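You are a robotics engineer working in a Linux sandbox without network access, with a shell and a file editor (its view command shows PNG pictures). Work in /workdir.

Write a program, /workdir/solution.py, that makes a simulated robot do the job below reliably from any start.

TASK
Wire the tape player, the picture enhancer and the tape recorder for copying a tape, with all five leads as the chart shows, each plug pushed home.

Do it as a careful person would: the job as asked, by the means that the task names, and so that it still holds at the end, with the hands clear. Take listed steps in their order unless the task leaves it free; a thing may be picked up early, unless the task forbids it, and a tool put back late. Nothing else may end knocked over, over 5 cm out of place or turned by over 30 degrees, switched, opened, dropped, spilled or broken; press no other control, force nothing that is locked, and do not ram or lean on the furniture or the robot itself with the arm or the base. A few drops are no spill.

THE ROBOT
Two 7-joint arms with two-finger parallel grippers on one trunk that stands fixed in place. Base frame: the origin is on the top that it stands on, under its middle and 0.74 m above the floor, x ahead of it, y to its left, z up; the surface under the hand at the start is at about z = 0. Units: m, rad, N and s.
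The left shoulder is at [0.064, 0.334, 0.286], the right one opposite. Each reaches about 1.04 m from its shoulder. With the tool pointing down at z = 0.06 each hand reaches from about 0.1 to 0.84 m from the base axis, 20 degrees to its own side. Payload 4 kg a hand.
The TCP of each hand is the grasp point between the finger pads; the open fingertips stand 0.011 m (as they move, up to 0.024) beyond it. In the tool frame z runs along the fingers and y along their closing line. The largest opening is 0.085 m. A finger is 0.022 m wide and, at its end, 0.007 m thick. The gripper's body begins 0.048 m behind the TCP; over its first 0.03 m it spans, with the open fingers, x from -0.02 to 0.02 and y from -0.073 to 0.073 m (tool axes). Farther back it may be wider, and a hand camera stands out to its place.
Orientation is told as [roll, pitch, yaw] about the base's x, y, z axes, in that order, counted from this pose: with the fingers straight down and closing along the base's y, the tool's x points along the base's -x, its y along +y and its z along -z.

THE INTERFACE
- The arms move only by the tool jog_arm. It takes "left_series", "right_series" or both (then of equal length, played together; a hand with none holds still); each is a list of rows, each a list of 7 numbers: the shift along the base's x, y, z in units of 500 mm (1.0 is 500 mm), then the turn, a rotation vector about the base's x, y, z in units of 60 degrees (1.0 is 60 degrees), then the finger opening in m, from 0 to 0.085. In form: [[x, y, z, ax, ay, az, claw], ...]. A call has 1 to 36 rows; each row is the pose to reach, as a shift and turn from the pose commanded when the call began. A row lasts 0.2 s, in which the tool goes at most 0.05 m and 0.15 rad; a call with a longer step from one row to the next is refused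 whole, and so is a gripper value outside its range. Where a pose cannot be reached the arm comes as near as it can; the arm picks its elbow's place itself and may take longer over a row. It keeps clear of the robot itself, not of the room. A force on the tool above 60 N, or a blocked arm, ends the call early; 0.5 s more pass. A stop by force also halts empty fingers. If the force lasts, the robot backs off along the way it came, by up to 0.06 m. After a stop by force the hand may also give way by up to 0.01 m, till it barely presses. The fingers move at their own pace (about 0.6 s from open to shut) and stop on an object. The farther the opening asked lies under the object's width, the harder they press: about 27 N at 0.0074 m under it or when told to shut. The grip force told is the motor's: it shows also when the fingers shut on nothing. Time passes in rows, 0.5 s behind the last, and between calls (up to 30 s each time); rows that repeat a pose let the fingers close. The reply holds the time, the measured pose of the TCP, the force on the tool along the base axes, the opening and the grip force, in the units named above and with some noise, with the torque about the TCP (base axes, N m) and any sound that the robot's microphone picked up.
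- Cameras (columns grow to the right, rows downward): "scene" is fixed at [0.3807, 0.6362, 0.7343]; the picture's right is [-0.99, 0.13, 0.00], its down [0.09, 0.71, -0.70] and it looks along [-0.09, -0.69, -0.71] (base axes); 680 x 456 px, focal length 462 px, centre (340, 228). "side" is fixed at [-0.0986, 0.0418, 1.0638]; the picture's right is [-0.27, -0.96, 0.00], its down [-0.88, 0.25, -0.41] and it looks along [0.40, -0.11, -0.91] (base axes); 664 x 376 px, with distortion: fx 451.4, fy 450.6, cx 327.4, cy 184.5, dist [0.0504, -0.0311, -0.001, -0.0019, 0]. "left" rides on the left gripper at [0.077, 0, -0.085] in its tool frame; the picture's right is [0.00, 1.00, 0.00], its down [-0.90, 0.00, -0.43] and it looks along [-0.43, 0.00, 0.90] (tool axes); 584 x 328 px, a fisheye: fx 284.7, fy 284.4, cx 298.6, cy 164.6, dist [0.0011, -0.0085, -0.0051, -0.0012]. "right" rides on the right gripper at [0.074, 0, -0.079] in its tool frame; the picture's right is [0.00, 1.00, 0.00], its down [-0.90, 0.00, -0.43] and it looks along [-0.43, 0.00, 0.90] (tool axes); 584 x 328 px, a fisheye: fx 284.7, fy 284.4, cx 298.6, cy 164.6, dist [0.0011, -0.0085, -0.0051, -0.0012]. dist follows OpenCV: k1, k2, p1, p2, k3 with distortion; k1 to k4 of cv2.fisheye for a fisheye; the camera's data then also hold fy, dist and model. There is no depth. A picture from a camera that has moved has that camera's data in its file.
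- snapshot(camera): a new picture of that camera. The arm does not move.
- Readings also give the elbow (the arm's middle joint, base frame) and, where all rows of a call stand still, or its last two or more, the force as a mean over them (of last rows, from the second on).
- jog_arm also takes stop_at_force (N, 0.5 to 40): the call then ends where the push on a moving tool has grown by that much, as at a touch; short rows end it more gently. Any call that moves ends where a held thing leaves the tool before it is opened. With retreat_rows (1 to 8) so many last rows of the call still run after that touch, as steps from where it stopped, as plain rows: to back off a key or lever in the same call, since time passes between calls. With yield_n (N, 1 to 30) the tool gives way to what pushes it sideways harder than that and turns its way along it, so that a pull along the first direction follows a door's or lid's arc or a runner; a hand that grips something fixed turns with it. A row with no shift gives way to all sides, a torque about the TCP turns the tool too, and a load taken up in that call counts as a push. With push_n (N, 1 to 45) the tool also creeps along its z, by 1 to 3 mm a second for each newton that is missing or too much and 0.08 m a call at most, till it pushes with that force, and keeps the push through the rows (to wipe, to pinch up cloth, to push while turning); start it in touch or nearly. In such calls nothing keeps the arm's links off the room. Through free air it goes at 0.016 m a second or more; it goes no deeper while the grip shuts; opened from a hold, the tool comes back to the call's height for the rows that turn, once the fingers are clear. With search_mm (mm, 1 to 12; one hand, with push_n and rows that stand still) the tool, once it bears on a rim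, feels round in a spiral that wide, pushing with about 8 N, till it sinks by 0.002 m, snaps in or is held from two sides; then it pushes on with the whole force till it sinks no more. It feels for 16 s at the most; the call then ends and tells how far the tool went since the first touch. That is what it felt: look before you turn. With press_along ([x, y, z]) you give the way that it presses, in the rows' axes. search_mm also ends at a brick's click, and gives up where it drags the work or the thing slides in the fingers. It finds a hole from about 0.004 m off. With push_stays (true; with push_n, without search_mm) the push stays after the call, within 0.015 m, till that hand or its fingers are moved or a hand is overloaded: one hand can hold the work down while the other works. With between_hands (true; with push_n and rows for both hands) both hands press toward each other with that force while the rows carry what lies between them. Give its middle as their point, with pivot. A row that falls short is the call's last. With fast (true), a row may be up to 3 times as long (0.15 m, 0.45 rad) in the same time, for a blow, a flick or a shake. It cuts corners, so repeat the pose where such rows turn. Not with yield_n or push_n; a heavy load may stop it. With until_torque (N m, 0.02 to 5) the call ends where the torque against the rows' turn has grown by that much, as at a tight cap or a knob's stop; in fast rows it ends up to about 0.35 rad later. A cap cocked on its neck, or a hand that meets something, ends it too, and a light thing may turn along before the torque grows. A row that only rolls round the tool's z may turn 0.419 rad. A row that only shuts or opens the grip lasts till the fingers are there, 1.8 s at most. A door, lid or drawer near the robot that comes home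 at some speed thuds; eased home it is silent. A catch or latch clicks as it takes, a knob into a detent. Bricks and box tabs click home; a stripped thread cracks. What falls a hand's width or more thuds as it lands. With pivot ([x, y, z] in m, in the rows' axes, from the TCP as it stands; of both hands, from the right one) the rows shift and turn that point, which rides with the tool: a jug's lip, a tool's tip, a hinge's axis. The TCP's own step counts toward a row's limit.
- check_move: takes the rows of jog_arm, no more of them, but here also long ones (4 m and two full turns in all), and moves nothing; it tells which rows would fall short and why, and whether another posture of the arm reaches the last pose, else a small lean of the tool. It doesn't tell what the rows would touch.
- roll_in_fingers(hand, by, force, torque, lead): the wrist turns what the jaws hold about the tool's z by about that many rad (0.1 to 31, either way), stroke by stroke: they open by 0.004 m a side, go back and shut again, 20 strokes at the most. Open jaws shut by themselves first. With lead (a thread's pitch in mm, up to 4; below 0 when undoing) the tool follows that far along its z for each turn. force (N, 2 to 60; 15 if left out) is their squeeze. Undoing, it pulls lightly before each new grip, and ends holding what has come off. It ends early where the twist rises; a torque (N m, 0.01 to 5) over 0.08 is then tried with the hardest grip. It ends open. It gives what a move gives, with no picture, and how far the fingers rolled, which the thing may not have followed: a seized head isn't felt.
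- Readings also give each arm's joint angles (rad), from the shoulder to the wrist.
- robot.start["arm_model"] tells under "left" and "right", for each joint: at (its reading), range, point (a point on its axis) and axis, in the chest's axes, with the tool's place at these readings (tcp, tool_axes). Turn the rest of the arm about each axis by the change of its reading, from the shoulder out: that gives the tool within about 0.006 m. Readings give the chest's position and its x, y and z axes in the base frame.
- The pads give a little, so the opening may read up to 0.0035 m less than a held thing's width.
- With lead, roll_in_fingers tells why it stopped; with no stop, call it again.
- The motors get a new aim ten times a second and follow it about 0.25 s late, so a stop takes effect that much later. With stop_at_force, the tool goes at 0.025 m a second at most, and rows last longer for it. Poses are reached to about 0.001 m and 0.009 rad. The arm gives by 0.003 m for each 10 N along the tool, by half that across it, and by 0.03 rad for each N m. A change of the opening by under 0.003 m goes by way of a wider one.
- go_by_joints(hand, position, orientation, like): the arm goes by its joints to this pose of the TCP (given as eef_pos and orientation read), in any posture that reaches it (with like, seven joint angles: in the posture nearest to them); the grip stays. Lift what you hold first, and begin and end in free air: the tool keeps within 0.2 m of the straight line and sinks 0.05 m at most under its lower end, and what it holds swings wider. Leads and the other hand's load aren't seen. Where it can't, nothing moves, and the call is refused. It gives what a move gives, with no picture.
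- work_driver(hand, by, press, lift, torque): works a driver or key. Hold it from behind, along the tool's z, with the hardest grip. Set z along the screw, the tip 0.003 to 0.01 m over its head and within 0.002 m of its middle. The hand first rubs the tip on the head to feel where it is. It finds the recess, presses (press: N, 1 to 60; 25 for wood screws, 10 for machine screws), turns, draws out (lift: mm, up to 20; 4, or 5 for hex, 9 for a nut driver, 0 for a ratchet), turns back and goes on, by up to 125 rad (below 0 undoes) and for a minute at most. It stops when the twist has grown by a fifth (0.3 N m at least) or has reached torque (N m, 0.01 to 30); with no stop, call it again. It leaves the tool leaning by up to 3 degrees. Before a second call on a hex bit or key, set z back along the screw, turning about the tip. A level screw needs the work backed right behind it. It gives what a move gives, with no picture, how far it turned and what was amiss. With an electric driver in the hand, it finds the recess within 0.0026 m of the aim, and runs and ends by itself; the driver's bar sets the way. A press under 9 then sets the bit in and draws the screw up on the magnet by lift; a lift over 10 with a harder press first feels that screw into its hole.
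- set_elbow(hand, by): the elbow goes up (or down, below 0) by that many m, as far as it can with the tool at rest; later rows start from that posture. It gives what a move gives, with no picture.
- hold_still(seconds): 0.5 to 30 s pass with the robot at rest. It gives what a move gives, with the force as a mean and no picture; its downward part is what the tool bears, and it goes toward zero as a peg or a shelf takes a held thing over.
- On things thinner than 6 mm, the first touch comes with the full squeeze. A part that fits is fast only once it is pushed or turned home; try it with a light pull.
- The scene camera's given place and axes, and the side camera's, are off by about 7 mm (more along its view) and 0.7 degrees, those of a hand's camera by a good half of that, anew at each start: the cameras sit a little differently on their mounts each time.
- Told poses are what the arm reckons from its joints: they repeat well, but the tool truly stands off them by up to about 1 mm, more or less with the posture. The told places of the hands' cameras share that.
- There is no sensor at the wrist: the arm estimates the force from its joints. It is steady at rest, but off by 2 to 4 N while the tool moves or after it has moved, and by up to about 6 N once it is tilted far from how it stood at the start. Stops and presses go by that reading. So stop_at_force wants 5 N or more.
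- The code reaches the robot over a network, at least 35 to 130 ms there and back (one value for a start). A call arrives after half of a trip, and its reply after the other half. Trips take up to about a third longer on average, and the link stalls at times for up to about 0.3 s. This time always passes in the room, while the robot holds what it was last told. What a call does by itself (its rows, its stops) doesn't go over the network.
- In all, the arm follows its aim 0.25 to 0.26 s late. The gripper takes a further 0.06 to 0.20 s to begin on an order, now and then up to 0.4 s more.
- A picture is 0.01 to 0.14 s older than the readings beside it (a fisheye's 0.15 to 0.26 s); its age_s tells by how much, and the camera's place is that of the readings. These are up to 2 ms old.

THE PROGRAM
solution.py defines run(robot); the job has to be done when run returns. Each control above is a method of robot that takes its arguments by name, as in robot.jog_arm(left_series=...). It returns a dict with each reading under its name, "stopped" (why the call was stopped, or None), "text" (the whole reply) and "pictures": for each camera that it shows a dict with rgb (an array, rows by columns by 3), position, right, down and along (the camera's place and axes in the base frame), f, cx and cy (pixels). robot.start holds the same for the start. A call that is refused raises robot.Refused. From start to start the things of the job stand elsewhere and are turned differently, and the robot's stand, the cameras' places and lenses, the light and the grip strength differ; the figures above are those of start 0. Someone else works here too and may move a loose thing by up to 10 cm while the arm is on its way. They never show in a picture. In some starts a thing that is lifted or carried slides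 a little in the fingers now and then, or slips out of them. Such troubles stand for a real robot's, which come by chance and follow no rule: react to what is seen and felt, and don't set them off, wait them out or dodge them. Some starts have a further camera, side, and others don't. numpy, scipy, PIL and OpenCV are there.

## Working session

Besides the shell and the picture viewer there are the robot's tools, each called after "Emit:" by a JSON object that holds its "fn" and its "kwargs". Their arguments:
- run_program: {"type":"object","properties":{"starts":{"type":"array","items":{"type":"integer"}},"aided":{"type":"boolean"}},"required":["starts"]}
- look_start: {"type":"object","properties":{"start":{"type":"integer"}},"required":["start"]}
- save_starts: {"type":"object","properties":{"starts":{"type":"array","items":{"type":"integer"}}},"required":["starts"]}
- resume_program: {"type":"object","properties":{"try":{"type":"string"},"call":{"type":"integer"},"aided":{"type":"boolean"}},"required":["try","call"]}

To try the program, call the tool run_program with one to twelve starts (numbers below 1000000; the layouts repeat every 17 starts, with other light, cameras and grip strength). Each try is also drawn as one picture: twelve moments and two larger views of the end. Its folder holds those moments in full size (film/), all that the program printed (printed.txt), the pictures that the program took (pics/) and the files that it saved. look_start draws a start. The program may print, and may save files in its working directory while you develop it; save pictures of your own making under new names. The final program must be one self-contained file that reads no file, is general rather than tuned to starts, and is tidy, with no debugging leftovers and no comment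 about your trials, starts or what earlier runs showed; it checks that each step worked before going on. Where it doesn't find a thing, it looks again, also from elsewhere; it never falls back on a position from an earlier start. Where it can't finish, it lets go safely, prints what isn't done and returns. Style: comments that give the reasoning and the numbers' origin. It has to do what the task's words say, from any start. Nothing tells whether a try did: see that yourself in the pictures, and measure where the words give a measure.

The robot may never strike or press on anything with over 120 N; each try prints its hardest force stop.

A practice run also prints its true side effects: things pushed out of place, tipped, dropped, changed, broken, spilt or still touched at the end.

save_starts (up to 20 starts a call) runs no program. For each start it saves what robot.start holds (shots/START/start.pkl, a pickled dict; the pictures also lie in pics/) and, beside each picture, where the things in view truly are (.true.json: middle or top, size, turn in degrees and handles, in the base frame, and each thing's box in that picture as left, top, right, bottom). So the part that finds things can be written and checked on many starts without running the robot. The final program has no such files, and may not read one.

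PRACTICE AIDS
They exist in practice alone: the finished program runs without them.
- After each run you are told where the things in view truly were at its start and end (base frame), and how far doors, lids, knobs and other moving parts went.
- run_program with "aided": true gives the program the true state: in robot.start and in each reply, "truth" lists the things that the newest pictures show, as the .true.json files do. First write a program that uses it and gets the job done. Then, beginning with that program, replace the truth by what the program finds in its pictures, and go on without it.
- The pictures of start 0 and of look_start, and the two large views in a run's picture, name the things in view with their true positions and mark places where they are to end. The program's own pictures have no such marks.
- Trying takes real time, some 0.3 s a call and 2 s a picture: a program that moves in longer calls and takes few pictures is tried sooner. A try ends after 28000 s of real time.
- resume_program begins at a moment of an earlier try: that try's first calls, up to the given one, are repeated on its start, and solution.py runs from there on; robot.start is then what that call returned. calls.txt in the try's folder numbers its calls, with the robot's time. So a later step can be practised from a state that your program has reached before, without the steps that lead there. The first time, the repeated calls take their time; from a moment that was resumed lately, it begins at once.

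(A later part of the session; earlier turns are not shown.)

```bash
cd /workdir && cat src/30_view.py src/40_sockets.py
```

```text
# ---------------------------------------------------------------------------------------------
# Pictures
# ---------------------------------------------------------------------------------------------

def sample(image, pixels):
    """The image's values at these (column, row) places, interpolated; 0 outside."""
    flat = np.asarray(pixels, np.float32).reshape(-1, 2)
    width = 1024   # cv2.remap takes no long lists, so they are folded
    grid = np.zeros((len(flat) // width + 1, width, 2), np.float32)
    grid.reshape(-1, 2)[:len(flat)] = flat
    values = cv2.remap(image, grid, None, cv2.INTER_LINEAR).reshape(-1, *image.shape[2:])
    return values[:len(flat)].reshape(np.shape(pixels)[:-1] + image.shape[2:])


def likeness(rgb):
    """How much balanced colours look like each lead: about 1 on it, about 0 on the brown table,
    whose red exceeds its green by as much as its green exceeds its blue."""
    r, g, b = np.moveaxis(rgb, -1, 0)
    most, least = np.maximum(np.maximum(r, g), b), np.minimum(np.minimum(r, g), b)
    full = 0.55 * (most + 25)   # the 25 keeps the grain of dark parts from counting as colour
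    maps = {"yellow": (g - b - np.maximum(0.5 * (r - g), 2 * (g - r))) / full - 0.2,
            "red": (r - g - np.abs(g - b)) / full,
            "green": (g - r - 2 * np.maximum(b - g, 0)) / full + 0.1,
            "blue": (b - np.maximum(r, g)) / full + 0.1,
            "white": np.sqrt(np.maximum(2 * least - most + 25, 0) / 130) - 0.4}
    return {colour: np.maximum(value, 0) for colour, value in maps.items()}


class Camera:
    """What is learnt about a hand's camera: how it really sits on its mount, and what white
    looks like in it (the room's light is warm)."""

    def __init__(self, name):
        self.name = name
        self.correction = np.eye(4)
        self.whites = [np.array([1.06, 1.0, 0.88])]


class View:
    """A picture from a hand's fisheye, with what of the robot (balls) stands in its way."""

    def __init__(self, picture, camera, balls):
        self.camera = camera
        self.white = np.median(camera.whites, 0)
        self.rgb = (picture["rgb"] / self.white).astype(np.float32)
        self.maps = likeness(cv2.GaussianBlur(self.rgb, (0, 0), 0.6))
        axes = np.c_[picture["right"], picture["down"], picture["along"]]
        self.told = pose(picture["position"], turn(rotvec(axes)))
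        self.focal = np.array([picture["f"], picture["fy"]])
        self.centre = np.array([picture["cx"], picture["cy"]])
        self.dist = picture["dist"]
        # Beyond about 1 rad from its axis the lens shows black.
        self.free = np.zeros(self.rgb.shape[:2], np.float32)
        cv2.circle(self.free, self.centre.astype(int).tolist(), int(self.focal[0]), 1, -1)
        self.free[:3] = self.free[-3:] = 0
        for ball in balls:
            offset = inward(self.frame, ball[:3])
            if norm(offset) > 1.2 * ball[3] and offset[2] > 0.25 * norm(offset):
                size = 1.1 * self.focal[0] * np.arcsin(ball[3] / norm(offset))
                cv2.circle(self.free, self.project(ball[:3]).astype(int).tolist(), int(size), 0, -1)

    @property
    def frame(self):
        return self.told @ self.camera.correction

    @property
    def eye(self):
        return self.frame[:3, 3]

    def project(self, points):
        x, y, z = np.moveaxis(inward(self.frame, points), -1, 0)
        radius = np.sqrt(x * x + y * y) + 1e-12
        angle = np.minimum(np.arctan2(radius, z), 1.4)
        scale = angle * np.polyval([*self.dist[::-1], 1], angle ** 2) / radius
        return np.stack([x * scale, y * scale], -1) * self.focal + self.centre

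    def colour_at(self, points):
        return sample(self.rgb, self.project(points))

    def like(self, colour, points):
        return sample(self.maps[colour], self.project(points))

    def shows(self, points):
        return sample(self.free, self.project(points)) > 0.5


# ---------------------------------------------------------------------------------------------
# Sockets and devices
# ---------------------------------------------------------------------------------------------

class Device:
    def __init__(self, name, x, y, yaw):
        self.name = name
        self.size, self.sockets = np.array(DEVICES[name][0]), DEVICES[name][1]
        self.place = np.array([x, y, yaw])
        self.frame = pose([x, y, 0], turn(EZ * yaw))

    def socket(self, label):
        return outward(self.frame, [SOCKET_INSET - self.size[0] / 2, self.sockets[label][1],
                                    self.size[2]])

    def covers(self, points):
        local = np.abs(inward(self.frame, points))
        return (local[..., 0] < self.size[0] / 2) & (local[..., 1] < self.size[1] / 2)

    def outline(self):
        """Points all round its foot."""
        corners = self.size * [(0.5, 0.5, 0), (0.5, -0.5, 0), (-0.5, -0.5, 0), (-0.5, 0.5, 0)]
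        return outward(self.frame, np.linspace(corners, np.roll(corners, 1, 0), 20).reshape(-1, 3))

    def apart(self, other):
        """How far this place and another of the device differ, at the corner where it is most."""
        return norm(self.outline() - other.outline()).max()

    def distance(self, points):
        return box_distance(inward(self.frame, points), self.size * [0.5, 0.5, 1])


def ring_colour(rgb):
    like = likeness(rgb)
    return max(("yellow", "red", "blue", "white"), key=lambda c: 0.25 if c == "white" else like[c])


def find_rings(view, height):
    """Bright rings of a socket's size on dark ground at this height: (place, colour). It is
    enough that 0.6 of the rim shows, as with a plug in the socket."""
    cell, spokes = 0.0015, level(np.arange(0, 2 * np.pi, np.pi / 12))
    x, y = np.mgrid[0.15:0.72:cell, -0.7:0.7:cell]
    plane = np.stack([x, y, np.full_like(x, height)], -1)
    top = view.colour_at(plane)
    # Brightness shows the white ring; strength of colour shows the others even under glare.
    shown = np.log(2 * top.max(2) - top.min(2) + 20)
    inside, outside = (np.array([np.roll(shown, step, (0, 1)) for step in np.rint(steps).astype(int)])
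                       for steps in np.multiply.outer([0.8, 1.2], RING_RADIUS / cell * spokes[:, :2]))
    match = cv2.GaussianBlur(ramp(inside - outside, 0.1, 0.5).mean(0), (0, 0), 0.6)
    centres = plane[(match > 0.6) & (match == ndimage.maximum_filter(match, 15))]
    return [(centre, ring_colour(np.median(view.colour_at(centre + 0.0085 * spokes), 0)))
            for centre in centres]


def fit_device(name, rings, near=None):
    """The device's place that most rings agree with; None if no two do.
    The order of the colours tells the player from the recorder."""
    model = Device(name, 0, 0, 0)
    sockets = [(model.socket(label), colour) for label, (colour, _) in model.sockets.items()]
    best, best_score = None, 0
    for (a, colour_a), (b, colour_b) in itertools.combinations(sockets, 2):
        for (p, colour_p), (q, colour_q) in itertools.permutations(rings, 2):
            if (colour_p, colour_q) != (colour_a, colour_b) or abs(norm(p - q) - norm(a - b)) > 0.005:
                continue
            yaw = wrap(heading(p - q) - heading(a - b))
            if abs(yaw) > 0.8:   # the fronts face the robot
                continue
            device = Device(name, *((p + q) / 2 - turn(EZ * yaw) @ (a + b) / 2)[:2], yaw)
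            score = sum(np.sqrt(sum(ramp(norm(outward(device.frame, s) - r), 0.016, 0)
                                    for r, seen in rings if seen == colour))
                        for s, colour in sockets)
            if score > best_score and (near is None or norm((device.place - near.place)[:2]) < 0.13):
                best, best_score = device, score
    return best


def ring_size(view, centres):
    """The smaller radius, in pixels, that rings at these places have in the picture."""
    sight = view.eye - centres
    return view.focal[0] * RING_RADIUS * sight[..., 2] / norm(sight) ** 2


def ring_centre(view, guess):
    """The middle of the ring near `guess`, from its outer edge; None if too little of that
    edge shows. A plug or a cable may cover the rest."""
    if ring_size(view, guess) < 3.5:
        return None
    spokes, least = level(np.linspace(0, 2 * np.pi, 64, endpoint=False)), 0.62
    centre = np.array(guess, float)
    for reach in (0.007, 0.003, 0.002):
        radii = RING_RADIUS + np.arange(-reach, reach, 0.0002)
        rgb = view.colour_at(centre + spokes[:, None] * radii[:, None])
        fall = -ndimage.gaussian_filter1d(rgb.max(2), 2, axis=1, order=1, mode="nearest")
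        weight = np.maximum(fall - 0.6 * fall.max(1, keepdims=True), 0) + 1e-9
        weight *= np.abs(np.arange(len(radii)) - fall.argmax(1)[:, None]) < 8
        edge = centre + spokes * (weight @ radii / weight.sum(1))[:, None]
        edge = edge[fall.max(1) > 1.0]
        if len(edge) < least * len(spokes):
            return None
        grid = np.linspace(-reach, reach, 21)
        tries = centre + np.stack(np.meshgrid(grid, grid, [0.0]), -1).reshape(-1, 3)
        votes = ramp(np.abs(norm(edge - tries[:, None]) - RING_RADIUS), 0.0012, 0).sum(1)
        centre, radius = tries[votes.argmax()], RING_RADIUS
        for tolerance in (0.001, 0.0006, 0.0005):
            near = edge[np.abs(norm(edge - centre) - radius) < tolerance]
            rows = np.r_[np.c_[unit(near - centre)[:, :2], np.ones(len(near))], [[0, 0, 2]]]
            step = np.linalg.lstsq(rows, np.r_[norm(near - centre) - RING_RADIUS, 0], rcond=None)[0]
            centre, radius = centre + [*step[:2], 0], RING_RADIUS + step[2]
    return centre if len(near) >= least * len(spokes) else None


def sight_rings(view, device):
    """The device's rings that show in their own colour within 7 mm of where they should be:
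    {label: pixel}. A white one also tells the camera's colour cast."""
    found = {}
    for label, (colour, _) in device.sockets.items():
        centre = ring_centre(view, device.socket(label))
        if centre is None:
            continue
        rgb = np.median(view.colour_at(centre + 0.0085 * level(np.arange(0, 2 * np.pi, 0.3))), 0)
        if ring_colour(rgb) == colour:
            found[label] = view.project(centre)
            if colour == "white" and 100 < rgb.max() < 225:
                view.camera.whites.append(rgb * view.white / rgb[1])
    return found


def seen_empty(view, foot):
    """Whether the socket shows an even ring that is dark inside and all round. Open sockets
    score 0.4 to 0.85; a plug's barrel covers the hole and a part of the ring, and gives 0.3 at most."""
    spokes, slip = level(np.arange(0, 2 * np.pi, np.pi / 12)), np.linspace(-0.0015, 0.0015, 5)
    centres = foot + np.stack(np.meshgrid(slip, slip, [0.0]), -1).reshape(-1, 1, 3)
    hole, ring, outside = (view.colour_at(centres + radius * spokes) for radius in (0.0012, 0.0075, 0.0145))
    colour = np.median(ring, 1)
    uneven = np.percentile(np.abs(ring - colour[:, None]).max(2), 85, axis=1)
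    dark = np.maximum(hole.max(2).mean(1), np.percentile(outside.max(2), 75, axis=1))
    return ring_size(view, foot) > 5 and (colour.max(1) - dark - uneven > 0.35 * colour.max(1)).any()


class Tracker:
    """Keeps the devices' places and the hand cameras' mounts up to date: a Kalman filter over
    the rings in every picture. As the hands turn, an error of a mount turns with them and an
    error of a place does not, which tells the two apart."""

    MOUNT_DOUBT = np.array([0.005] * 3 + [0.007] * 3)     # as the robot's description gives it
    POSTURE_DOUBT = np.array([0.0005] * 3 + [0.002] * 3)  # likewise; anew in each picture
    PLACE_DOUBT = np.array([0.02, 0.02, 0.15])            # of a device that is newly found
    PIXEL_DOUBT = 0.4

    def __init__(self, cameras, devices):
        self.cameras, self.devices = cameras, devices
        names = [*cameras, *devices]
        sizes = [6] * len(cameras) + [3] * len(devices)
        self.slots = dict(zip(names, np.split(np.arange(sum(sizes)), np.cumsum(sizes))))
        self.state = np.concatenate([np.zeros(6 * len(cameras))] + [d.place for d in devices.values()])
        self.cov = np.diag(np.r_[np.tile(self.MOUNT_DOUBT, len(cameras)),
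                                 np.tile(self.PLACE_DOUBT, len(devices))] ** 2)

    def adopt(self, state):
        for name, camera in self.cameras.items():
            error = state[self.slots[name]]
            camera.correction = pose(error[:3], turn(error[3:]))
        for name in self.devices:
            self.devices[name] = Device(name, *state[self.slots[name]])

    def reset(self, device):
        """The device may have moved, and is thought to be at this place."""
        self.state, self.cov = self.afresh(device.name, device.place)
        self.adopt(self.state)

    def afresh(self, name, place):
        state, cov, own = self.state.copy(), self.cov.copy(), self.slots[name]
        state[own], cov[own], cov[:, own] = place, 0, 0
        cov[own, own] = self.PLACE_DOUBT ** 2
        return state, cov

    def sure_of(self, name):
        return (np.sqrt(np.diag(self.cov))[self.slots[name]] < self.PLACE_DOUBT / 4).all()

    def learn(self, view):
        for name in self.devices:
            device = self.devices[name]
            sockets = np.array([device.socket(label) for label in device.sockets])
            expected = (view.shows(sockets) & (ring_size(view, sockets) > 3.5)).sum()
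            found = sight_rings(view, device)
            if expected >= 2 and len(found) <= expected / 2:
                # Someone may have moved it, by 0.1 m at the most.
                moved = fit_device(name, find_rings(view, device.size[2]), near=device)
                anew = sight_rings(view, moved) if moved else {}
                if len(anew) > max(1, len(found)):
                    device, found = moved, anew
            # One ring may be a mistake; two or more that agree on another place are not.
            groups = [list(group) for size in (len(found), len(found) - 1) if size >= min(2, len(found))
                      for group in itertools.combinations(found, size) if group]
            for place, group in itertools.product((None, device.place), groups):
                if (place is None or len(group) > 1) and self.update(view, name, group, found, place):
                    break

    def update(self, view, name, labels, pixels, new_place):
        """Takes the rings in, unless they miss by more than the doubts allow."""
        own = self.slots[name]
        state, cov = (self.state, self.cov.copy()) if new_place is None else self.afresh(name, new_place)
        cov[own, own] += np.array([0.0001, 0.0001, 0.0007]) ** 2   # cables tug at the devices

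        def foreseen(guess):
            self.adopt(guess)
            return view.project([self.devices[name].socket(label) for label in labels]).ravel()

        mount, base = self.slots[view.camera.name], foreseen(state)
        slope = np.zeros((len(base), len(state)))
        for i in (*mount, *own):
            slope[:, i] = (foreseen(state + 1e-5 * np.eye(len(state))[i]) - base) / 1e-5
        miss = np.concatenate([pixels[label] for label in labels]) - base
        posture = slope[:, mount] * self.POSTURE_DOUBT
        weight = np.linalg.inv(slope @ cov @ slope.T + posture @ posture.T
                               + self.PIXEL_DOUBT ** 2 * np.eye(len(miss)))
        fits = miss @ weight @ miss < 2 * len(miss) + 10
        if fits:
            gain = cov @ slope.T @ weight
            self.state, self.cov = state + gain @ miss, cov - gain @ slope @ cov
            self.cov = (self.cov + self.cov.T) / 2
        self.adopt(self.state)
        return fits
```

```bash
cd /workdir && cat src/50_leads.py
```

```text
# ---------------------------------------------------------------------------------------------
# Plugs and cables
# ---------------------------------------------------------------------------------------------

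LEAST_MATCH = 0.3      # a plug in plain view reaches 0.5 to 0.85, rings and print under 0.25
CABLE_STEP = 0.006     # between the points of a traced cable


@dataclass
class Plug:
    colour: str
    centre: np.ndarray    # of the barrel
    axis: np.ndarray      # toward the pin
    match: float = 0.0

    def point(self, behind):
        """The point on the axis that lies so far behind the barrel's face."""
        return self.centre + np.multiply.outer(BARREL_LENGTH / 2 - np.asarray(behind), self.axis)

    @property
    def tail(self):
        return self.point([PLUG_LENGTH - CABLE_STEP, PLUG_LENGTH])

    def towed(self, place, arched=True):
        """Where it ends when the lead's other plug is taken to the place. Standing in a socket,
        that one takes up 0.12 m of the cable in an arch."""
        pull = (place - self.centre) * [1, 1, 0]
        return self.centre + unit(pull) * max(0, norm(pull) - CABLE_LENGTH[self.colour] + 0.12 * arched)


def plug_outline():
    """Points on a plug's outline: how far along the axis and across it each lies, how far a
    round end bulges there when seen head on, and the outward direction (along, across).
    With them, how each point counts toward one of the outline's five sides."""
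    half, radius, points = BARREL_LENGTH / 2, BARREL_RADIUS, []
    for side, sign in enumerate((-1, 1)):
        points += [(a, sign * radius, 0, 0, sign, side) for a in np.linspace(-0.011, 0.011, 7)]
        points += [(-half - a, sign * r, 0, 0, sign, 2 + side)
                   for a, r in ((0.004, 0.0042), (0.007, 0.0038), (0.010, 0.0034))]
        points += [(-half, sign * 0.0058, -0.003, -0.92, sign * 0.4, 2 + side)]
        points += [(half, sign * b, np.sqrt(radius ** 2 - b * b), 0.97, sign * 0.25, 4)
                   for b in (0.003, 0.0038, 0.0046)]
    *points, side = np.array(points).T
    shares = side[:, None] == np.arange(5)
    return points, shares / shares.sum(0)


OUTLINE, OUTLINE_SHARES = plug_outline()


def plug_match(views, colour, centres, axes, reach):
    """How well plugs at these places explain the pictures: the fall of the lead's colour from
    `reach` inside the outline to as far outside. The root makes every side count."""
    along, across, bulge, out_along, out_across = OUTLINE
    total = 0
    for view in views:
        sight = unit(centres - view.eye)
        side = unit(np.cross(axes, sight))
        ahead, head_on = np.cross(sight, side), np.abs((axes * sight).sum(1, keepdims=True))
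        edge = (centres[:, None] + axes[:, None] * along[:, None] + side[:, None] * across[:, None]
                + (ahead * head_on)[:, None] * bulge[:, None])
        out = reach * (ahead[:, None] * out_along[:, None] + side[:, None] * out_across[:, None])
        fall = view.like(colour, edge - out) - view.like(colour, edge + out)
        total = total + np.sqrt(np.maximum(np.minimum(fall, 0.9) @ OUTLINE_SHARES, 0)).mean(1)
    return (total / len(views)) ** 2


def refine_plug(views, plug, lying=False):
    """Fits a plug to the pictures by a narrowing random search; a lying one keeps its height."""
    random, centre, axis = np.random.default_rng(0), plug.centre, plug.axis
    free = np.array([1, 1, 0 if lying else 1])
    for spread in np.geomspace(1, 0.06, 12):
        centres = centre + 0.0025 * spread * random.normal(size=(120, 3)) * free
        axes = unit(axis + 0.18 * spread * random.normal(size=(120, 3)) * free)
        centres[0], axes[0] = centre, axis
        match = plug_match(views, plug.colour, centres, axes, 0.001 + 0.002 * spread)
        best = np.argsort(-match)[:6]
        centre, axis = centres[best].mean(0), unit(axes[best].mean(0))
    plug = Plug(plug.colour, centre, axis)
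    # Rings and print can make up a part of the outline, but do not fill its whole length.
    filled = np.mean([np.percentile(view.like(plug.colour, plug.point(np.linspace(0.002, 0.042, 21))), 25)
                      for view in views])
    plug.match = min(plug_match(views, plug.colour, centre[None], axis[None], 0.0028)[0], 1.2 * filled)
    return plug


def doubt(plug, room):
    """What comes off a free plug's match for where it is. Up on the devices, rings and arching
    cables mimic a plug to a match of 0.4, and print mimics a white one to 0.5."""
    if any(segment_distance(plug.centre, foot, foot + 0.06 * EZ) < 0.018 for foot in map(room.socket, room.seated)):
        return 1.0
    return (plug.centre[2] > 0.035) * (0.22 if plug.colour == "white" else 0.12)


def best_fits(views, guesses, room, lying=False):
    guesses = sorted(guesses, key=lambda guess: doubt(guess, room) - guess.match)[:8]
    plugs = [refine_plug(views, guess, lying) for guess in guesses]
    return [replace(plug, match=plug.match - doubt(plug, room)) for plug in plugs]


def surface(room, low, high, cell, above):
    """A grid of points just above the table and the devices' tops."""
    x, y = np.mgrid[low[0]:high[0]:cell, low[1]:high[1]:cell]
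    points = np.stack([x, y, np.zeros_like(x)], -1)
    points[..., 2] = room.support(points) + above
    return points


def thick_spots(view, colour, room, low, high, count):
    """Places where the lead's colour is thicker than a cable and thinner than a ring."""
    points = surface(room, low, high, 0.0015, BARREL_RADIUS)
    pixels = view.project(points)
    top = sample(view.maps[colour], pixels)
    thin, wide = (cv2.morphologyEx(top, cv2.MORPH_OPEN, cv2.getStructuringElement(cv2.MORPH_ELLIPSE, (n, n)))
                  for n in (5, 15))
    thick = cv2.GaussianBlur((thin - wide) * sample(view.free, pixels), (0, 0), 3.5)
    peaks = (thick > 0.06) & (thick == ndimage.maximum_filter(thick, 11))
    spots = points[peaks][np.argsort(-thick[peaks])]
    spots = spots[~room.hides(view.eye, spots)]
    on_table = spots[:, 2] < 0.02   # the print on the devices must not crowd these out
    return np.r_[spots[on_table][:count], spots[~on_table][:count]]


def spot_plugs(view, colour, room):
    """What may be free plugs in one picture, taken to lie flat."""
    axes = np.repeat(level(np.arange(0, 2 * np.pi, np.pi / 12)), 3, 0)
    slides = np.tile([-0.005, 0, 0.005], 24)[:, None] * axes
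    plugs = []
    for spot in thick_spots(view, colour, room, *room.table, 25):
        match = plug_match([view], colour, spot + slides, axes, 0.003)
        plugs.append(Plug(colour, spot + slides[match.argmax()], axes[match.argmax()], match.max()))
    return [plug for plug in best_fits([view], plugs, room, lying=True) if plug.match > 0.6 * LEAST_MATCH
            and not room.behind_seated_plug(view.eye, plug.centre, colour)]


def locate_plug(views, colour, near, room):
    """The best free plug near a place, in any attitude, from two or more pictures; or None.
    Each thick spot of a picture is followed up its ray to where the others show it too."""
    directions = unit(np.random.default_rng(0).normal(size=(300, 3)))
    blurred = [cv2.GaussianBlur(view.maps[colour], (0, 0), 5) for view in views]
    guesses = []
    for view in views:
        for spot in thick_spots(view, colour, room, near - 0.09, near + 0.09, 4):
            ray = spot + unit(view.eye - spot) * np.arange(-0.08, 0.13, 0.003)[:, None]
            ray = ray[room.work(ray) > 0.003]
            if not len(ray):
                continue
            agreed = np.prod([sample(image, v.project(ray)) for image, v in zip(blurred, views)], 0)
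            centres = ray[agreed.argmax()] + 0.001 * directions
            match = plug_match(views, colour, centres, directions, 0.003)
            best = directions[match.argmax()]
            # Which end is which shows only in a close fit.
            guesses += [Plug(colour, centres[match.argmax()], way * best, match.max()) for way in (1, -1)]
    plugs = [plug for plug in best_fits(views, guesses, room)
             if plug.match > LEAST_MATCH and room.work(plug.centre) > 0.002]
    return max(plugs, key=lambda p: p.match - 2 * norm(p.centre - near), default=None)


def settled(plug, room):
    """The plug as lying flat, if it is within the fit's errors of that."""
    height = room.support(plug.centre) + BARREL_RADIUS
    measured = plug.centre[2] - 0.001   # its underside is in shade, so it seems that much higher
    if abs(plug.axis[2]) < 0.06 and measured < height + 0.003:
        return Plug(plug.colour, np.r_[plug.centre[:2], height], unit(plug.axis * [1, 1, 0]), plug.match)
    # Tilted, it lies no lower than on an edge of its barrel.
    height += BARREL_LENGTH / 2 * abs(plug.axis[2]) - BARREL_RADIUS * (1 - norm(plug.axis[:2]))
    return Plug(plug.colour, np.r_[plug.centre[:2], max(measured, height)], plug.axis, plug.match)


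def trace_cable(views, colour, start, room):
    """Points along a cable from the two points `start` on, up to 0.2 m, as far as it shows: in
    the air to two pictures. Many ways are followed at once, so that one gets past a crossing."""
    random = np.random.default_rng(0)
    ways, merits = start[None], np.zeros((1, 2))
    for _ in range(34):
        ways, merits = (np.repeat(a, 1500 // len(a), 0) for a in (ways, merits))
        before = unit(ways[:, -1] - ways[:, -2])
        points = ways[:, -1] + CABLE_STEP * unit(before + 0.25 * random.normal(size=before.shape))
        floor = room.support(points) + CABLE_RADIUS
        points[:, 2] = np.maximum(points[:, 2], floor)
        shown = np.array([view.shows(points) & ~room.hides(view.eye, points) for view in views])
        like = np.where(shown, [view.like(colour, points) for view in views], 1).min(0)
        trust = np.where(shown.sum(0) >= 2, 1, 0.85 * shown.any(0) * (points[:, 2] == floor))
        bend = norm((points - ways[:, -1]) / CABLE_STEP - before)
        gain = like * trust - 0.4 - 0.8 * bend ** 2 - 0.5 * points[:, 2]
        order = np.argsort(-(merits[:, -1] + gain))
        _, distinct = np.unique(np.round(points[order] / 0.0015), axis=0, return_index=True)
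        best = order[np.sort(distinct)[:50]]
        ways = np.concatenate([ways, points[:, None]], 1)[best]
        merits = np.c_[merits, merits[:, -1] + gain][best]
    return ways[0, 1:max(1, merits[0].argmax()) + 1]


class Ground:
    """What else lies on the table and on the devices round a plug."""

    CELL = 0.0015

    def __init__(self, views, plug, room):
        self.points = surface(room, plug.centre - 0.27, plug.centre + 0.27, self.CELL, CABLE_RADIUS)
        on_table = self.points[..., 2] < 0.01
        taken, known = np.ones_like(on_table), np.zeros_like(on_table)
        for view in views:
            pixels = view.project(self.points)
            shown = (sample(view.free, pixels) > 0.5) & ~room.hides(view.eye, self.points)
            # At a lead's edges its colour and the table's mix into those of other leads.
            apart = cv2.dilate(view.maps[plug.colour], np.ones((5, 5))) < 0.6
            tops = {colour: sample(like * (apart | (like > 0.7)), pixels) for colour, like in view.maps.items()}
            # Glare is white too, but wider than a plug; so is the print on the devices.
            tops["white"] = on_table * cv2.morphologyEx(tops["white"], cv2.MORPH_TOPHAT, np.ones((13, 13)))
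            del tops[plug.colour]
            taken &= (np.maximum.reduce(list(tops.values())) > 0.4) | ~shown
            known |= shown
        sockets = np.any([norm(self.points - room.socket(socket)) < RING_RADIUS + 0.002
                          for pair in CHART.values() for socket in pair], 0)
        rims = on_table != ndimage.minimum_filter(on_table, 3)
        self.free = ndimage.distance_transform_edt(~(taken | sockets | rims)) * self.CELL

        # The other leads as balls: what is wide is as high. One that lies across the plug
        # slopes down from its top.
        leads = taken & known & ~sockets
        radii = np.clip(ndimage.distance_transform_edt(leads)[leads] * self.CELL - 0.0005, 0.0015, BARREL_RADIUS)
        centres = self.points[leads] + np.outer(np.maximum(radii - CABLE_RADIUS, 0), EZ)
        across = centres[segment_distance(centres[:, :2], *plug.point([0.002, 0.03])[:, :2]) < 0.003]
        if len(across) > 2:
            centres[:, 2] += np.maximum(0.013 - 0.3 * cKDTree(across).query(centres)[0], 0)
        self.leads = np.r_[np.c_[centres, radii], [[0, 0, -1, 0]]]
        self.tree = cKDTree(self.leads[:, :3])

    def distance(self, points):
        """Distance from the other leads."""
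        distance, index = self.tree.query(points)
        return distance - self.leads[index, 3]

    def freedom(self, points):
        """How far round each point the surface is flat, empty and seen to be so."""
        cells = (points[..., :2] - self.points[0, 0, :2]) / self.CELL
        return sample(self.free.astype(np.float32), cells[..., ::-1])
```

```bash
cd /workdir && cat src/60_body.py
```

```text
# ---------------------------------------------------------------------------------------------
# Moving without touching
# ---------------------------------------------------------------------------------------------

READY_GAP = 0.024      # empty hands stay nearly shut: so they are slim and hide little
RAISE = 0.025          # of a device's front
SQUEEZE = 26           # N; the pads hold 0.6 of it each, and a device's front weighs 19 N
JOINT_SLACK = 0.10     # rad; nearer to a joint's end the arm swings its elbow on its own
JOINT_WEIGHT = np.array([1.5, 2, 1.5, 1.5, 1, 1, 0.8])   # big joints swing more of the arm
PARKED = np.array([0, -0.2, 0, 0.8, 0, 1.85, 0])         # arm upright, hand 0.7 m high


class Setback(Exception):
    """A step did not work; the caller looks afresh and tries again."""


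class Refusal(Setback):
    """The robot refused a call, and nothing moved."""


def row(shift, swing, opening):
    """A row of jog_arm."""
    return np.r_[shift / 0.5, swing / np.radians(60), opening].tolist()


def joint_line(*corners):
    return np.concatenate([np.linspace(a, b, int(np.abs(b - a).max() / 0.04) + 2)
                           for a, b in zip(corners, corners[1:])])


class Room:
    """What the arms must keep off."""

    def __init__(self, devices, columns):
        self.devices, self.columns = devices, columns
        # The table is square to the robot and stands in a corner, with the row of devices in
        # the middle of its 1.25 m width. The chart on its stand is right behind them.
        middle = np.mean([d.place[:2] for d in devices.values()], 0)
        self.wall = middle[1] - 0.60
        self.back = middle[0] + 0.20
        self.table = np.array([[0.0, self.wall], [self.back, middle[1] + 0.60]])
        self.seated = {}    # the sockets with a plug in them, and the way that its cable leans
        self.chart = np.array([middle[0] + 0.19, middle[1], 0.0])

    def furniture(self, points):
        """Distance from the walls (a lamp hangs high on the back one), the chart and the robot's
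        own camera mast with its foot and head."""
        return np.minimum.reduce([
            points[..., 1] - self.wall, self.back - 0.15 * ramp(points[..., 2], 0.55, 0.75) - points[..., 0],
            box_distance(points - self.chart, (0.06, 0.25, 0.38)),
            box_distance(points - [-0.025, 0, 0], (0.10, 0.045, 0.115)),
            segment_distance(points, (-0.01, 0, 0.11), (-0.17, 0, 0.73)) - 0.025,
            norm(points - [-0.14, 0, 0.83]) - 0.10])

    def socket(self, socket):
        return self.devices[socket[0]].socket(socket[1])

    def front(self, socket):
        return -self.devices[socket[0]].frame[:3, 0]

    def support(self, points):
        """The height of the table or device top that lies under each point."""
        return np.maximum.reduce([d.size[2] * d.covers(points) for d in self.devices.values()])

    def hides(self, eye, points):
        """Whether a device stands between the eye and each point."""
        hidden = np.zeros(np.shape(points)[:-1], bool)
        for device, share in itertools.product(self.devices.values(), (0.5, 1)):
            way = (share * device.size[2] - points[..., 2]) / (eye[2] - points[..., 2])
            hidden |= (way > 0) & device.covers(points + way[..., None] * (eye - points))
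        return hidden

    def in_sight(self, eye, point):
        """Whether a plug at the point shows whole from the eye."""
        return self.work(point + np.outer(np.linspace(0.15, 1, 30), eye - point)).min() > 0.008

    def behind_seated_plug(self, eye, point, colour):
        return any(segment_distance(self.socket(socket) + np.outer([0.005, 0.015, 0.025], EZ), eye, point).min() < 0.009
                   for socket in CHART[colour] if socket in self.seated)

    def arches(self, points):
        """Distance from where the cables of seated plugs are likely to be. A cable rises about
        0.065 m over its plug before it bends down; between two plugs, a short one stands as an
        arch and a long one sags."""
        curves = [np.full((4, 3), -1.0)]
        for colour, pair in CHART.items():
            tails = [self.socket(s) + PLUG_LENGTH * EZ for s in pair if s in self.seated]
            for tail, way in zip(tails, (self.seated[s] for s in pair if s in self.seated)):
                curves.append(tail + np.outer([0, 0.085, 0.085, 0], EZ) + np.outer([0, 0, 0.06, 0.08], way))
            if len(tails) == 2:
                rise = (0.17 if CABLE_LENGTH[colour] < 0.4 else 0.02) * EZ
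                curves.append([tails[0], tails[0] + rise, tails[1] + rise, tails[1]])
        t = np.linspace(0, 1, 24)[:, None]
        bezier = [1, 3, 3, 1] * t ** np.arange(4) * (1 - t) ** np.arange(4)[::-1]
        return cKDTree((bezier @ np.array(curves)).reshape(-1, 3)).query(points, distance_upper_bound=0.1)[0].clip(0, 0.1)

    def canopy(self, points):
        """Distance from all the room that those cables may take up, whichever way they lean."""
        distance = np.ones(np.shape(points)[:-1])
        for colour, pair in CHART.items():
            tails = [self.socket(s) + PLUG_LENGTH * EZ for s in pair if s in self.seated]
            if len(tails) == 2:
                height = 0.13 if CABLE_LENGTH[colour] < 0.4 else 0.09
                distance = np.minimum(distance, segment_distance(points, *tails) - height)
            elif tails:
                distance = np.minimum(distance, norm(points - tails[0] * [1, 1, 0]) - 0.2)
        return distance

    def work(self, points):
        """Distance from what the hands work close to: the table, the devices, the plugs that
        stand in them, and the columns on which the arms stand."""
        distances = [points[..., 2]] + [d.distance(points) for d in self.devices.values()]
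        distances += [segment_distance(points, foot, foot + 0.16 * EZ) - 0.056 for foot in self.columns]
        for foot in map(self.socket, self.seated):
            distances.append(segment_distance(points, foot, foot + (PLUG_LENGTH - 0.004) * EZ) - BARREL_RADIUS)
        return np.minimum.reduce(distances)


class Body:
    """The robot: its readings, its cameras, and moves that are checked before they are made."""

    def __init__(self, robot):
        self.robot, self.reading = robot, robot.start
        chest = pose(robot.start["chest position"], np.eye(3))   # the trunk is fixed and upright
        self.arms = {h: Arm(robot.start["arm_model"][h], chest) for h in HANDS}
        self.cameras = {h: Camera(h) for h in HANDS}
        self.opening = {h: READY_GAP for h in HANDS}
        self.first_views = [View(robot.start["pictures"][h], self.cameras[h], self.in_view(h)) for h in HANDS]
        self.told_mount = {h: np.linalg.inv(self.tool(h)) @ view.told
                           for h, view in zip(HANDS, self.first_views)}
        self.room = self.tracker = None
        self.snaps = self.pops = 0
        self.random = np.random.default_rng(0)

    def call(self, control, **arguments):
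        try:
            reply = getattr(self.robot, control)(**arguments)
        except self.robot.Refused as refusal:
            raise Refusal(f"the robot refused: {refusal}")
        # A plug snaps as it comes home, and pops as it leaves its seat.
        heard = " ".join(re.findall(r"heard:.*", reply["text"]))
        self.snaps, self.pops = self.snaps + heard.count("snap"), self.pops + heard.count("pop")
        return reply

    def tool(self, hand):
        axes = Rotation.from_euler("xyz", self.reading[hand + "_orientation"]).as_matrix()
        return pose(self.reading[hand + "_eef_pos"], axes @ FINGERS_DOWN)

    def joints(self, hand):
        return np.array(self.reading[hand + "_joint angles"])

    def gap(self, hand):
        return self.reading[hand + "_finger_gap"]

    # Checks

    def shape(self, hand, q):
        """The whole arm as balls, the hand coarsely: centres for each posture, and radii."""
        arm = self.arms[hand]
        points, _, tool = arm.forward(q)
        return (np.concatenate([arm.link_centres(points), carried(tool, HAND_HULL[:, :3])], 1),
                np.r_[arm.radii, HAND_HULL[:, 3]])

    def spare(self, hand, q, other=None):
        """For each posture, the room that is left beyond a safe distance from the furniture,
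        from the other arm (at posture `other`) and from the arm's own column; and the same for
        the links above the hand from the table and the devices. Below 0 the posture won't do."""
        centres, radii = self.shape(hand, q)
        links, column = len(Arm.LINKS), Arm.COLUMN
        if other is None:
            other = self.joints(OTHER[hand])
        rival, _ = self.shape(OTHER[hand], other[None])
        moving, size = centres[:, column:], radii[column:]
        squares = (moving ** 2).sum(-1)[..., None] + (rival[0] ** 2).sum(-1) - 2 * moving @ rival[0].T
        between = np.sqrt(np.abs(squares)) - size[:, None] - radii
        own = (norm(centres[:, links - 2:, None] - centres[:, None, :column + 2])
               - radii[links - 2:, None] - radii[:column + 2])
        for distances in (between, own):   # near the columns, the hand's fine shape is checked
            distances[:, -len(HAND_HULL):, :3] += 0.03
        return np.minimum.reduce([
            (self.room.furniture(moving) - size).min(1) - 0.018,
            (self.room.work(centres[:, column:links]) - radii[column:links]).min(1) - 0.008,
            between.min((1, 2)) - 0.025, own.min((1, 2)) - 0.02,
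            0.2 * (self.arms[hand].slack(q) - JOINT_SLACK)])

    def headroom(self, tools):
        """How much more than a safe height hands at these poses have over the work."""
        centres = carried(tools, HAND_HULL[:, :3])
        return (np.minimum(self.room.work(centres) - 0.04, self.room.canopy(centres)) - HAND_HULL[:, 3]).min(-1)

    def aloft(self, tool):
        """The pose straight above this one that has a safe height."""
        raised = [shifted(tool, rise * EZ) for rise in np.arange(0.03, 0.28, 0.02)]
        return raised[np.argmax(np.r_[self.headroom(raised)[:-1] > 0, True])]

    def spare_aloft(self, hand, q, other=None):
        return np.minimum(self.spare(hand, q, other), self.headroom(self.arms[hand].forward(q)[2]))

    def clearance(self, tools, balls):
        """For hands at these poses, with their fine shape: the least distance from the work,
        and how deep they reach into the arches. The fingertips may come down onto a surface,
        so they count as 4 mm higher than they are."""
        centres = carried(tools, balls[:, :3])
        centres[..., 2] += 0.004 * (balls[:, 2] > 0.005)
        return ((self.room.work(centres) - balls[:, 3]).min(-1),
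                np.maximum(balls[:, 3] + 0.005 - self.room.arches(centres), 0).max(-1))

    def rehearse(self, hand, q, paths, other=None):
        """Follows each path of poses from its posture: the least room to spare on it."""
        least = np.full(len(q), np.inf)
        q, alive = q.copy(), np.arange(len(q))
        for k in range(max(map(len, paths), default=0)):
            alive = np.array([i for i in alive if k < len(paths[i]) and least[i] > -0.03], int)
            if not len(alive):
                break
            q[alive], left = self.arms[hand].follow(q[alive], np.array([paths[i][k] for i in alive]), 2)
            spare = np.where(left < 0.003, self.spare(hand, q[alive], other), -1)
            least[alive] = np.minimum(least[alive], spare)
        return least

    # Moves

    def jog(self, hand, path, **options):
        """Plays the poses as rows. They are told from the measured pose, so that the arm's
        small standing error is taken out as well."""
        here = self.tool(hand)
        for first in range(0, len(path), 36):
            part = path[first:first + 36]
            rows = [row((p - here)[:3, 3], rotvec(p[:3, :3] @ here[:3, :3].T), self.opening[hand])
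                    for p in part]
            self.reading = self.call("jog_arm", **{hand + "_series": rows}, **options)
            if self.reading["stopped"]:
                break
            here = part[-1]
        return self.reading["stopped"]

    def move(self, hand, *poses, step=0.045, **options):
        """Goes through the poses on straight lines; ends at rest, ready for a picture."""
        path = steps_through([self.tool(hand), *poses], step)
        q = self.joints(hand)[None]
        # Plans keep the safe distances; the real arm may use up a part of them.
        if self.rehearse(hand, q, [path])[0] < min(self.spare(hand, q)[0] - 0.003, -0.012):
            raise Setback("the arm has no room for that move")
        stopped = self.jog(hand, path + path[-1:], **options)
        if not options and (stopped or np.abs(self.tool(hand) - path[-1]).max() > 0.03):
            raise Setback(f"the {hand} arm did not get there ({stopped})")
        return stopped

    def squeeze(self, shifts, spins):
        """Both hands press on what is between them while they go through these rows."""
        series = {hand + "_series": [row(shift, spin * EZ, 0.0) for shift, spin in zip(shifts[hand], spins)]
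                  for hand in HANDS}
        self.reading = self.call("jog_arm", **series, between_hands=True, push_n=SQUEEZE)

    def heave(self, motion):
        """Raises what is between the hands, takes it through the motion and sets it down;
        briskly, since it creeps down between the pads by 3 mm a second."""
        self.squeeze(dict.fromkeys(HANDS, np.zeros((6, 3))), np.zeros(6))
        rows = np.arange(1, 18)
        up, on = ramp(rows, 0, 3) - ramp(rows, 12, 17), ramp(rows, 3, 11)
        shifts = {}
        for hand in HANDS:
            # An arm gives by 0.7 mm for each newton: for the 7 N that slide the back feet, and
            # from what it bears now to its 10 N share. Both have to rise alike, or one slips.
            give = 0.0007 * np.clip(self.reading[hand + "_wrist_force"][2] + 10, 5, 25)
            here = self.tool(hand)[:3, 3]
            shifts[hand] = (np.outer(up, (RAISE + give) * EZ)
                            + np.outer(on, outward(motion, here) - here + 0.005 * EX))
        self.squeeze(shifts, on * heading(motion[:3, 0]))

    def grip(self, hand, opening):
        self.opening[hand] = opening
        self.jog(hand, [self.tool(hand)] * 2)

    def clear_way(self, hand, line):
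        """Whether the arm stays in free air on this close-set line of postures. An end that is
        itself near to something may be left or reached, no more."""
        spare = self.spare_aloft(hand, line)
        gone = np.r_[0, np.cumsum(np.abs(np.diff(line, axis=0)).max(1))]
        allowed = np.minimum(min(0, spare[0]) * ramp(gone, 0.64, 0.32),
                             min(0, spare[-1]) * ramp(gone[-1] - gone, 0.64, 0.32))
        return (spare >= allowed - 0.003).all()

    def route(self, hand, goals):
        """Postures that lead on clear straight lines of the joints to one of the goals, the
        earlier the better."""
        arm, first = self.arms[hand], self.joints(hand)

        def clear(*corners):
            return self.clear_way(hand, joint_line(first, *corners))

        def raised(q):
            return arm.follow(q[None], shifted(arm.forward(q[None])[2][0], 0.12 * EZ), 4)[0][0]

        for goal in goals:
            if clear(goal):
                return [goal]
        for goal in goals:
            a, b = raised(first), raised(goal)
            for vias in ([a], [b], [a, b]):
                if clear(*vias, goal):
                    return vias + [goal]
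        for goal in goals[:3]:
            a, b = raised(first), raised(goal)
            vias = (a + (b - a) * self.random.uniform(0.2, 0.8, (1500, 1))
                    + self.random.normal(size=(1500, 7)) * self.random.uniform(0.1, 0.8, (1500, 1)))
            vias = vias[self.spare_aloft(hand, vias) > 0.01]
            effort = norm((vias - a) * JOINT_WEIGHT) + norm((vias - b) * JOINT_WEIGHT)
            for via in vias[np.argsort(effort)[:600:3]]:
                for corners in ([via], [a, via, b]):
                    if clear(*corners, goal):
                        return corners + [goal]
        return None

    def reach(self, hand, *goals):
        """Goes to one of these postures; the other arm makes way if it has to."""
        free = [goal for goal in goals if self.spare(hand, goal[None])[0] > -0.002]
        route = self.route(hand, free)
        if route and len(route) == 1:
            # The robot's own planner keeps wider of the other arm, and may refuse.
            with contextlib.suppress(Refusal):
                return self.travel(hand, route)
        self.park(OTHER[hand])
        route = self.route(hand, goals)
        if route is None:
            raise Setback(f"no clear way for the {hand} arm")
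        self.travel(hand, route)

    def travel(self, hand, route):
        """Takes the empty hand along a route. Rows are twice as fast as go_by_joints, but leave
        the elbow to the arm: they serve for as long as it goes a clear way, as foreseen."""
        arm = self.arms[hand]
        goal, line = route[-1], joint_line(self.joints(hand), *route)
        tools = arm.forward(line)[2]
        swings = norm(rotvec(tools[1:, :3, :3] @ tools[:-1, :3, :3].transpose(0, 2, 1)))
        rows = np.r_[0, np.cumsum(np.maximum.reduce([norm(np.diff(tools[:, :3, 3], axis=0)) / 0.046,
                                                     np.abs(np.diff(line, axis=0)).max(1) / 0.18,
                                                     swings / 0.135]))]
        marks = np.linspace(0, rows[-1], int(rows[-1]) + 2)[1:]
        path = list(arm.forward(np.array([np.interp(marks, rows, joint) for joint in line.T]).T)[2])
        foreseen = [self.joints(hand)]
        for tool in path:
            foreseen.append(arm.follow(foreseen[-1][None], tool, 3)[0][0])
        if np.abs(np.diff(foreseen, axis=0)).max() < 0.3 and self.clear_way(hand, joint_line(*foreseen, goal)):
            for part in np.array_split(np.arange(len(path)), len(path) // 20 + 1):
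                if self.jog(hand, steps_through([self.tool(hand)] + [path[i] for i in part])):
                    raise Setback(f"the {hand} arm was stopped ({self.reading['stopped']})")
                if np.abs(self.joints(hand) - foreseen[part[-1] + 1]).max() > 0.2:
                    break
            if (np.abs(self.joints(hand) - goal).max() < 0.6
                    and np.abs(self.tool(hand) - path[-1]).max() < 0.03):
                return
            route = self.route(hand, [goal])
        self.go_by_joints(hand, route)

    def go_by_joints(self, hand, route):
        while route:
            line = np.linspace(self.joints(hand), route[0], 13)
            tools = self.arms[hand].forward(line)[2]
            way = tools[:, :3, 3]
            # Beyond its bounds the robot would take a way of its own, unchecked here.
            if (segment_distance(way, way[0], way[-1]).max() > 0.12
                    or way[:, 2].min() < min(way[0, 2], way[-1, 2]) - 0.035):
                route.insert(0, line[6])
                continue
            target = route.pop(0)
            angles = Rotation.from_matrix(tools[-1, :3, :3] @ FINGERS_DOWN).as_euler("xyz")
            self.reading = self.call("go_by_joints", hand=hand, position=way[-1].tolist(),
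                                     orientation=angles.tolist(), like=target.tolist())
            if self.reading["stopped"] or np.abs(self.joints(hand) - target).max() > 0.4:
                raise Setback(f"the {hand} arm did not get there ({self.reading['stopped']})")

    def in_view(self, hand):
        """The parts of the robot that may stand before this hand's camera, as balls."""
        fingers = hand_balls(self.gap(hand))
        own, radii = self.shape(hand, self.joints(hand)[None])
        other, _ = self.shape(OTHER[hand], self.joints(OTHER[hand])[None])
        return np.r_[np.c_[outward(self.tool(hand), fingers[:, :3]), fingers[:, 3]],
                     np.c_[own[0], radii][:len(Arm.LINKS)], np.c_[other[0], radii]]

    def view(self, hand):
        picture = self.call("snapshot", camera=hand)["pictures"][hand]
        view = View(picture, self.cameras[hand], self.in_view(hand))
        if self.tracker:
            self.tracker.learn(view)
        return view

    def mount(self, hand):
        """The hand camera's pose in tool axes."""
        return self.told_mount[hand] @ self.cameras[hand].correction

    def park(self, hand):
        """Draws the arm up over its own column, where it is in nobody's way, if it can."""
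        if np.abs(self.joints(hand) - PARKED)[:6].max() > 0.1:
            goal = np.r_[PARKED[:6], np.clip(self.joints(hand)[6], -2, 2)]
            route = self.route(hand, [goal])
            if route and np.abs(self.tool(hand) - self.arms[hand].forward(goal[None])[2][0])[:3, 2:].max() > 0.03:
                self.travel(hand, route)

    def look_at(self, hand, target, eyes, tops=level(np.arange(0, 2 * np.pi, np.pi / 6))):
        """A picture of the target from one of the places `eyes`, the one that is nearest for
        the arm; None if it reaches none. `tops` are the ways that the picture's top may point."""
        goals, arm, now = [], self.arms[hand], self.joints(hand)
        for eye, top in itertools.product(eyes, tops):
            along = unit(target - eye)
            right = unit(np.cross(along, top))
            # The fingers hide the picture's foot, so the target is put above its middle.
            axes = np.c_[right, np.cross(along, right), along] @ turn(-0.17 * EX)
            goals.append(pose(eye, axes) @ np.linalg.inv(self.mount(hand)))
        goals = [goal for goal, spare in zip(goals, self.headroom(np.reshape(goals, (-1, 4, 4)))) if spare > 0.003]
        if not goals:
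            return None
        q, left = arm.follow(np.tile(now, (len(goals), 1)), np.array(goals), 14)
        q = q[(left < 1e-3) & (self.spare(hand, q, PARKED) > 0.01)]
        if len(q) < 3:
            q = np.r_[q, arm.postures(goals)[1]]
            q = q[self.spare(hand, q, PARKED) > 0.005]
        if not len(q):
            return None
        self.reach(hand, *q[np.argsort(norm((q - now) * JOINT_WEIGHT))[:6]])
        self.jog(hand, [self.tool(hand)])   # a picture is up to 0.26 s old
        return self.view(hand)
```

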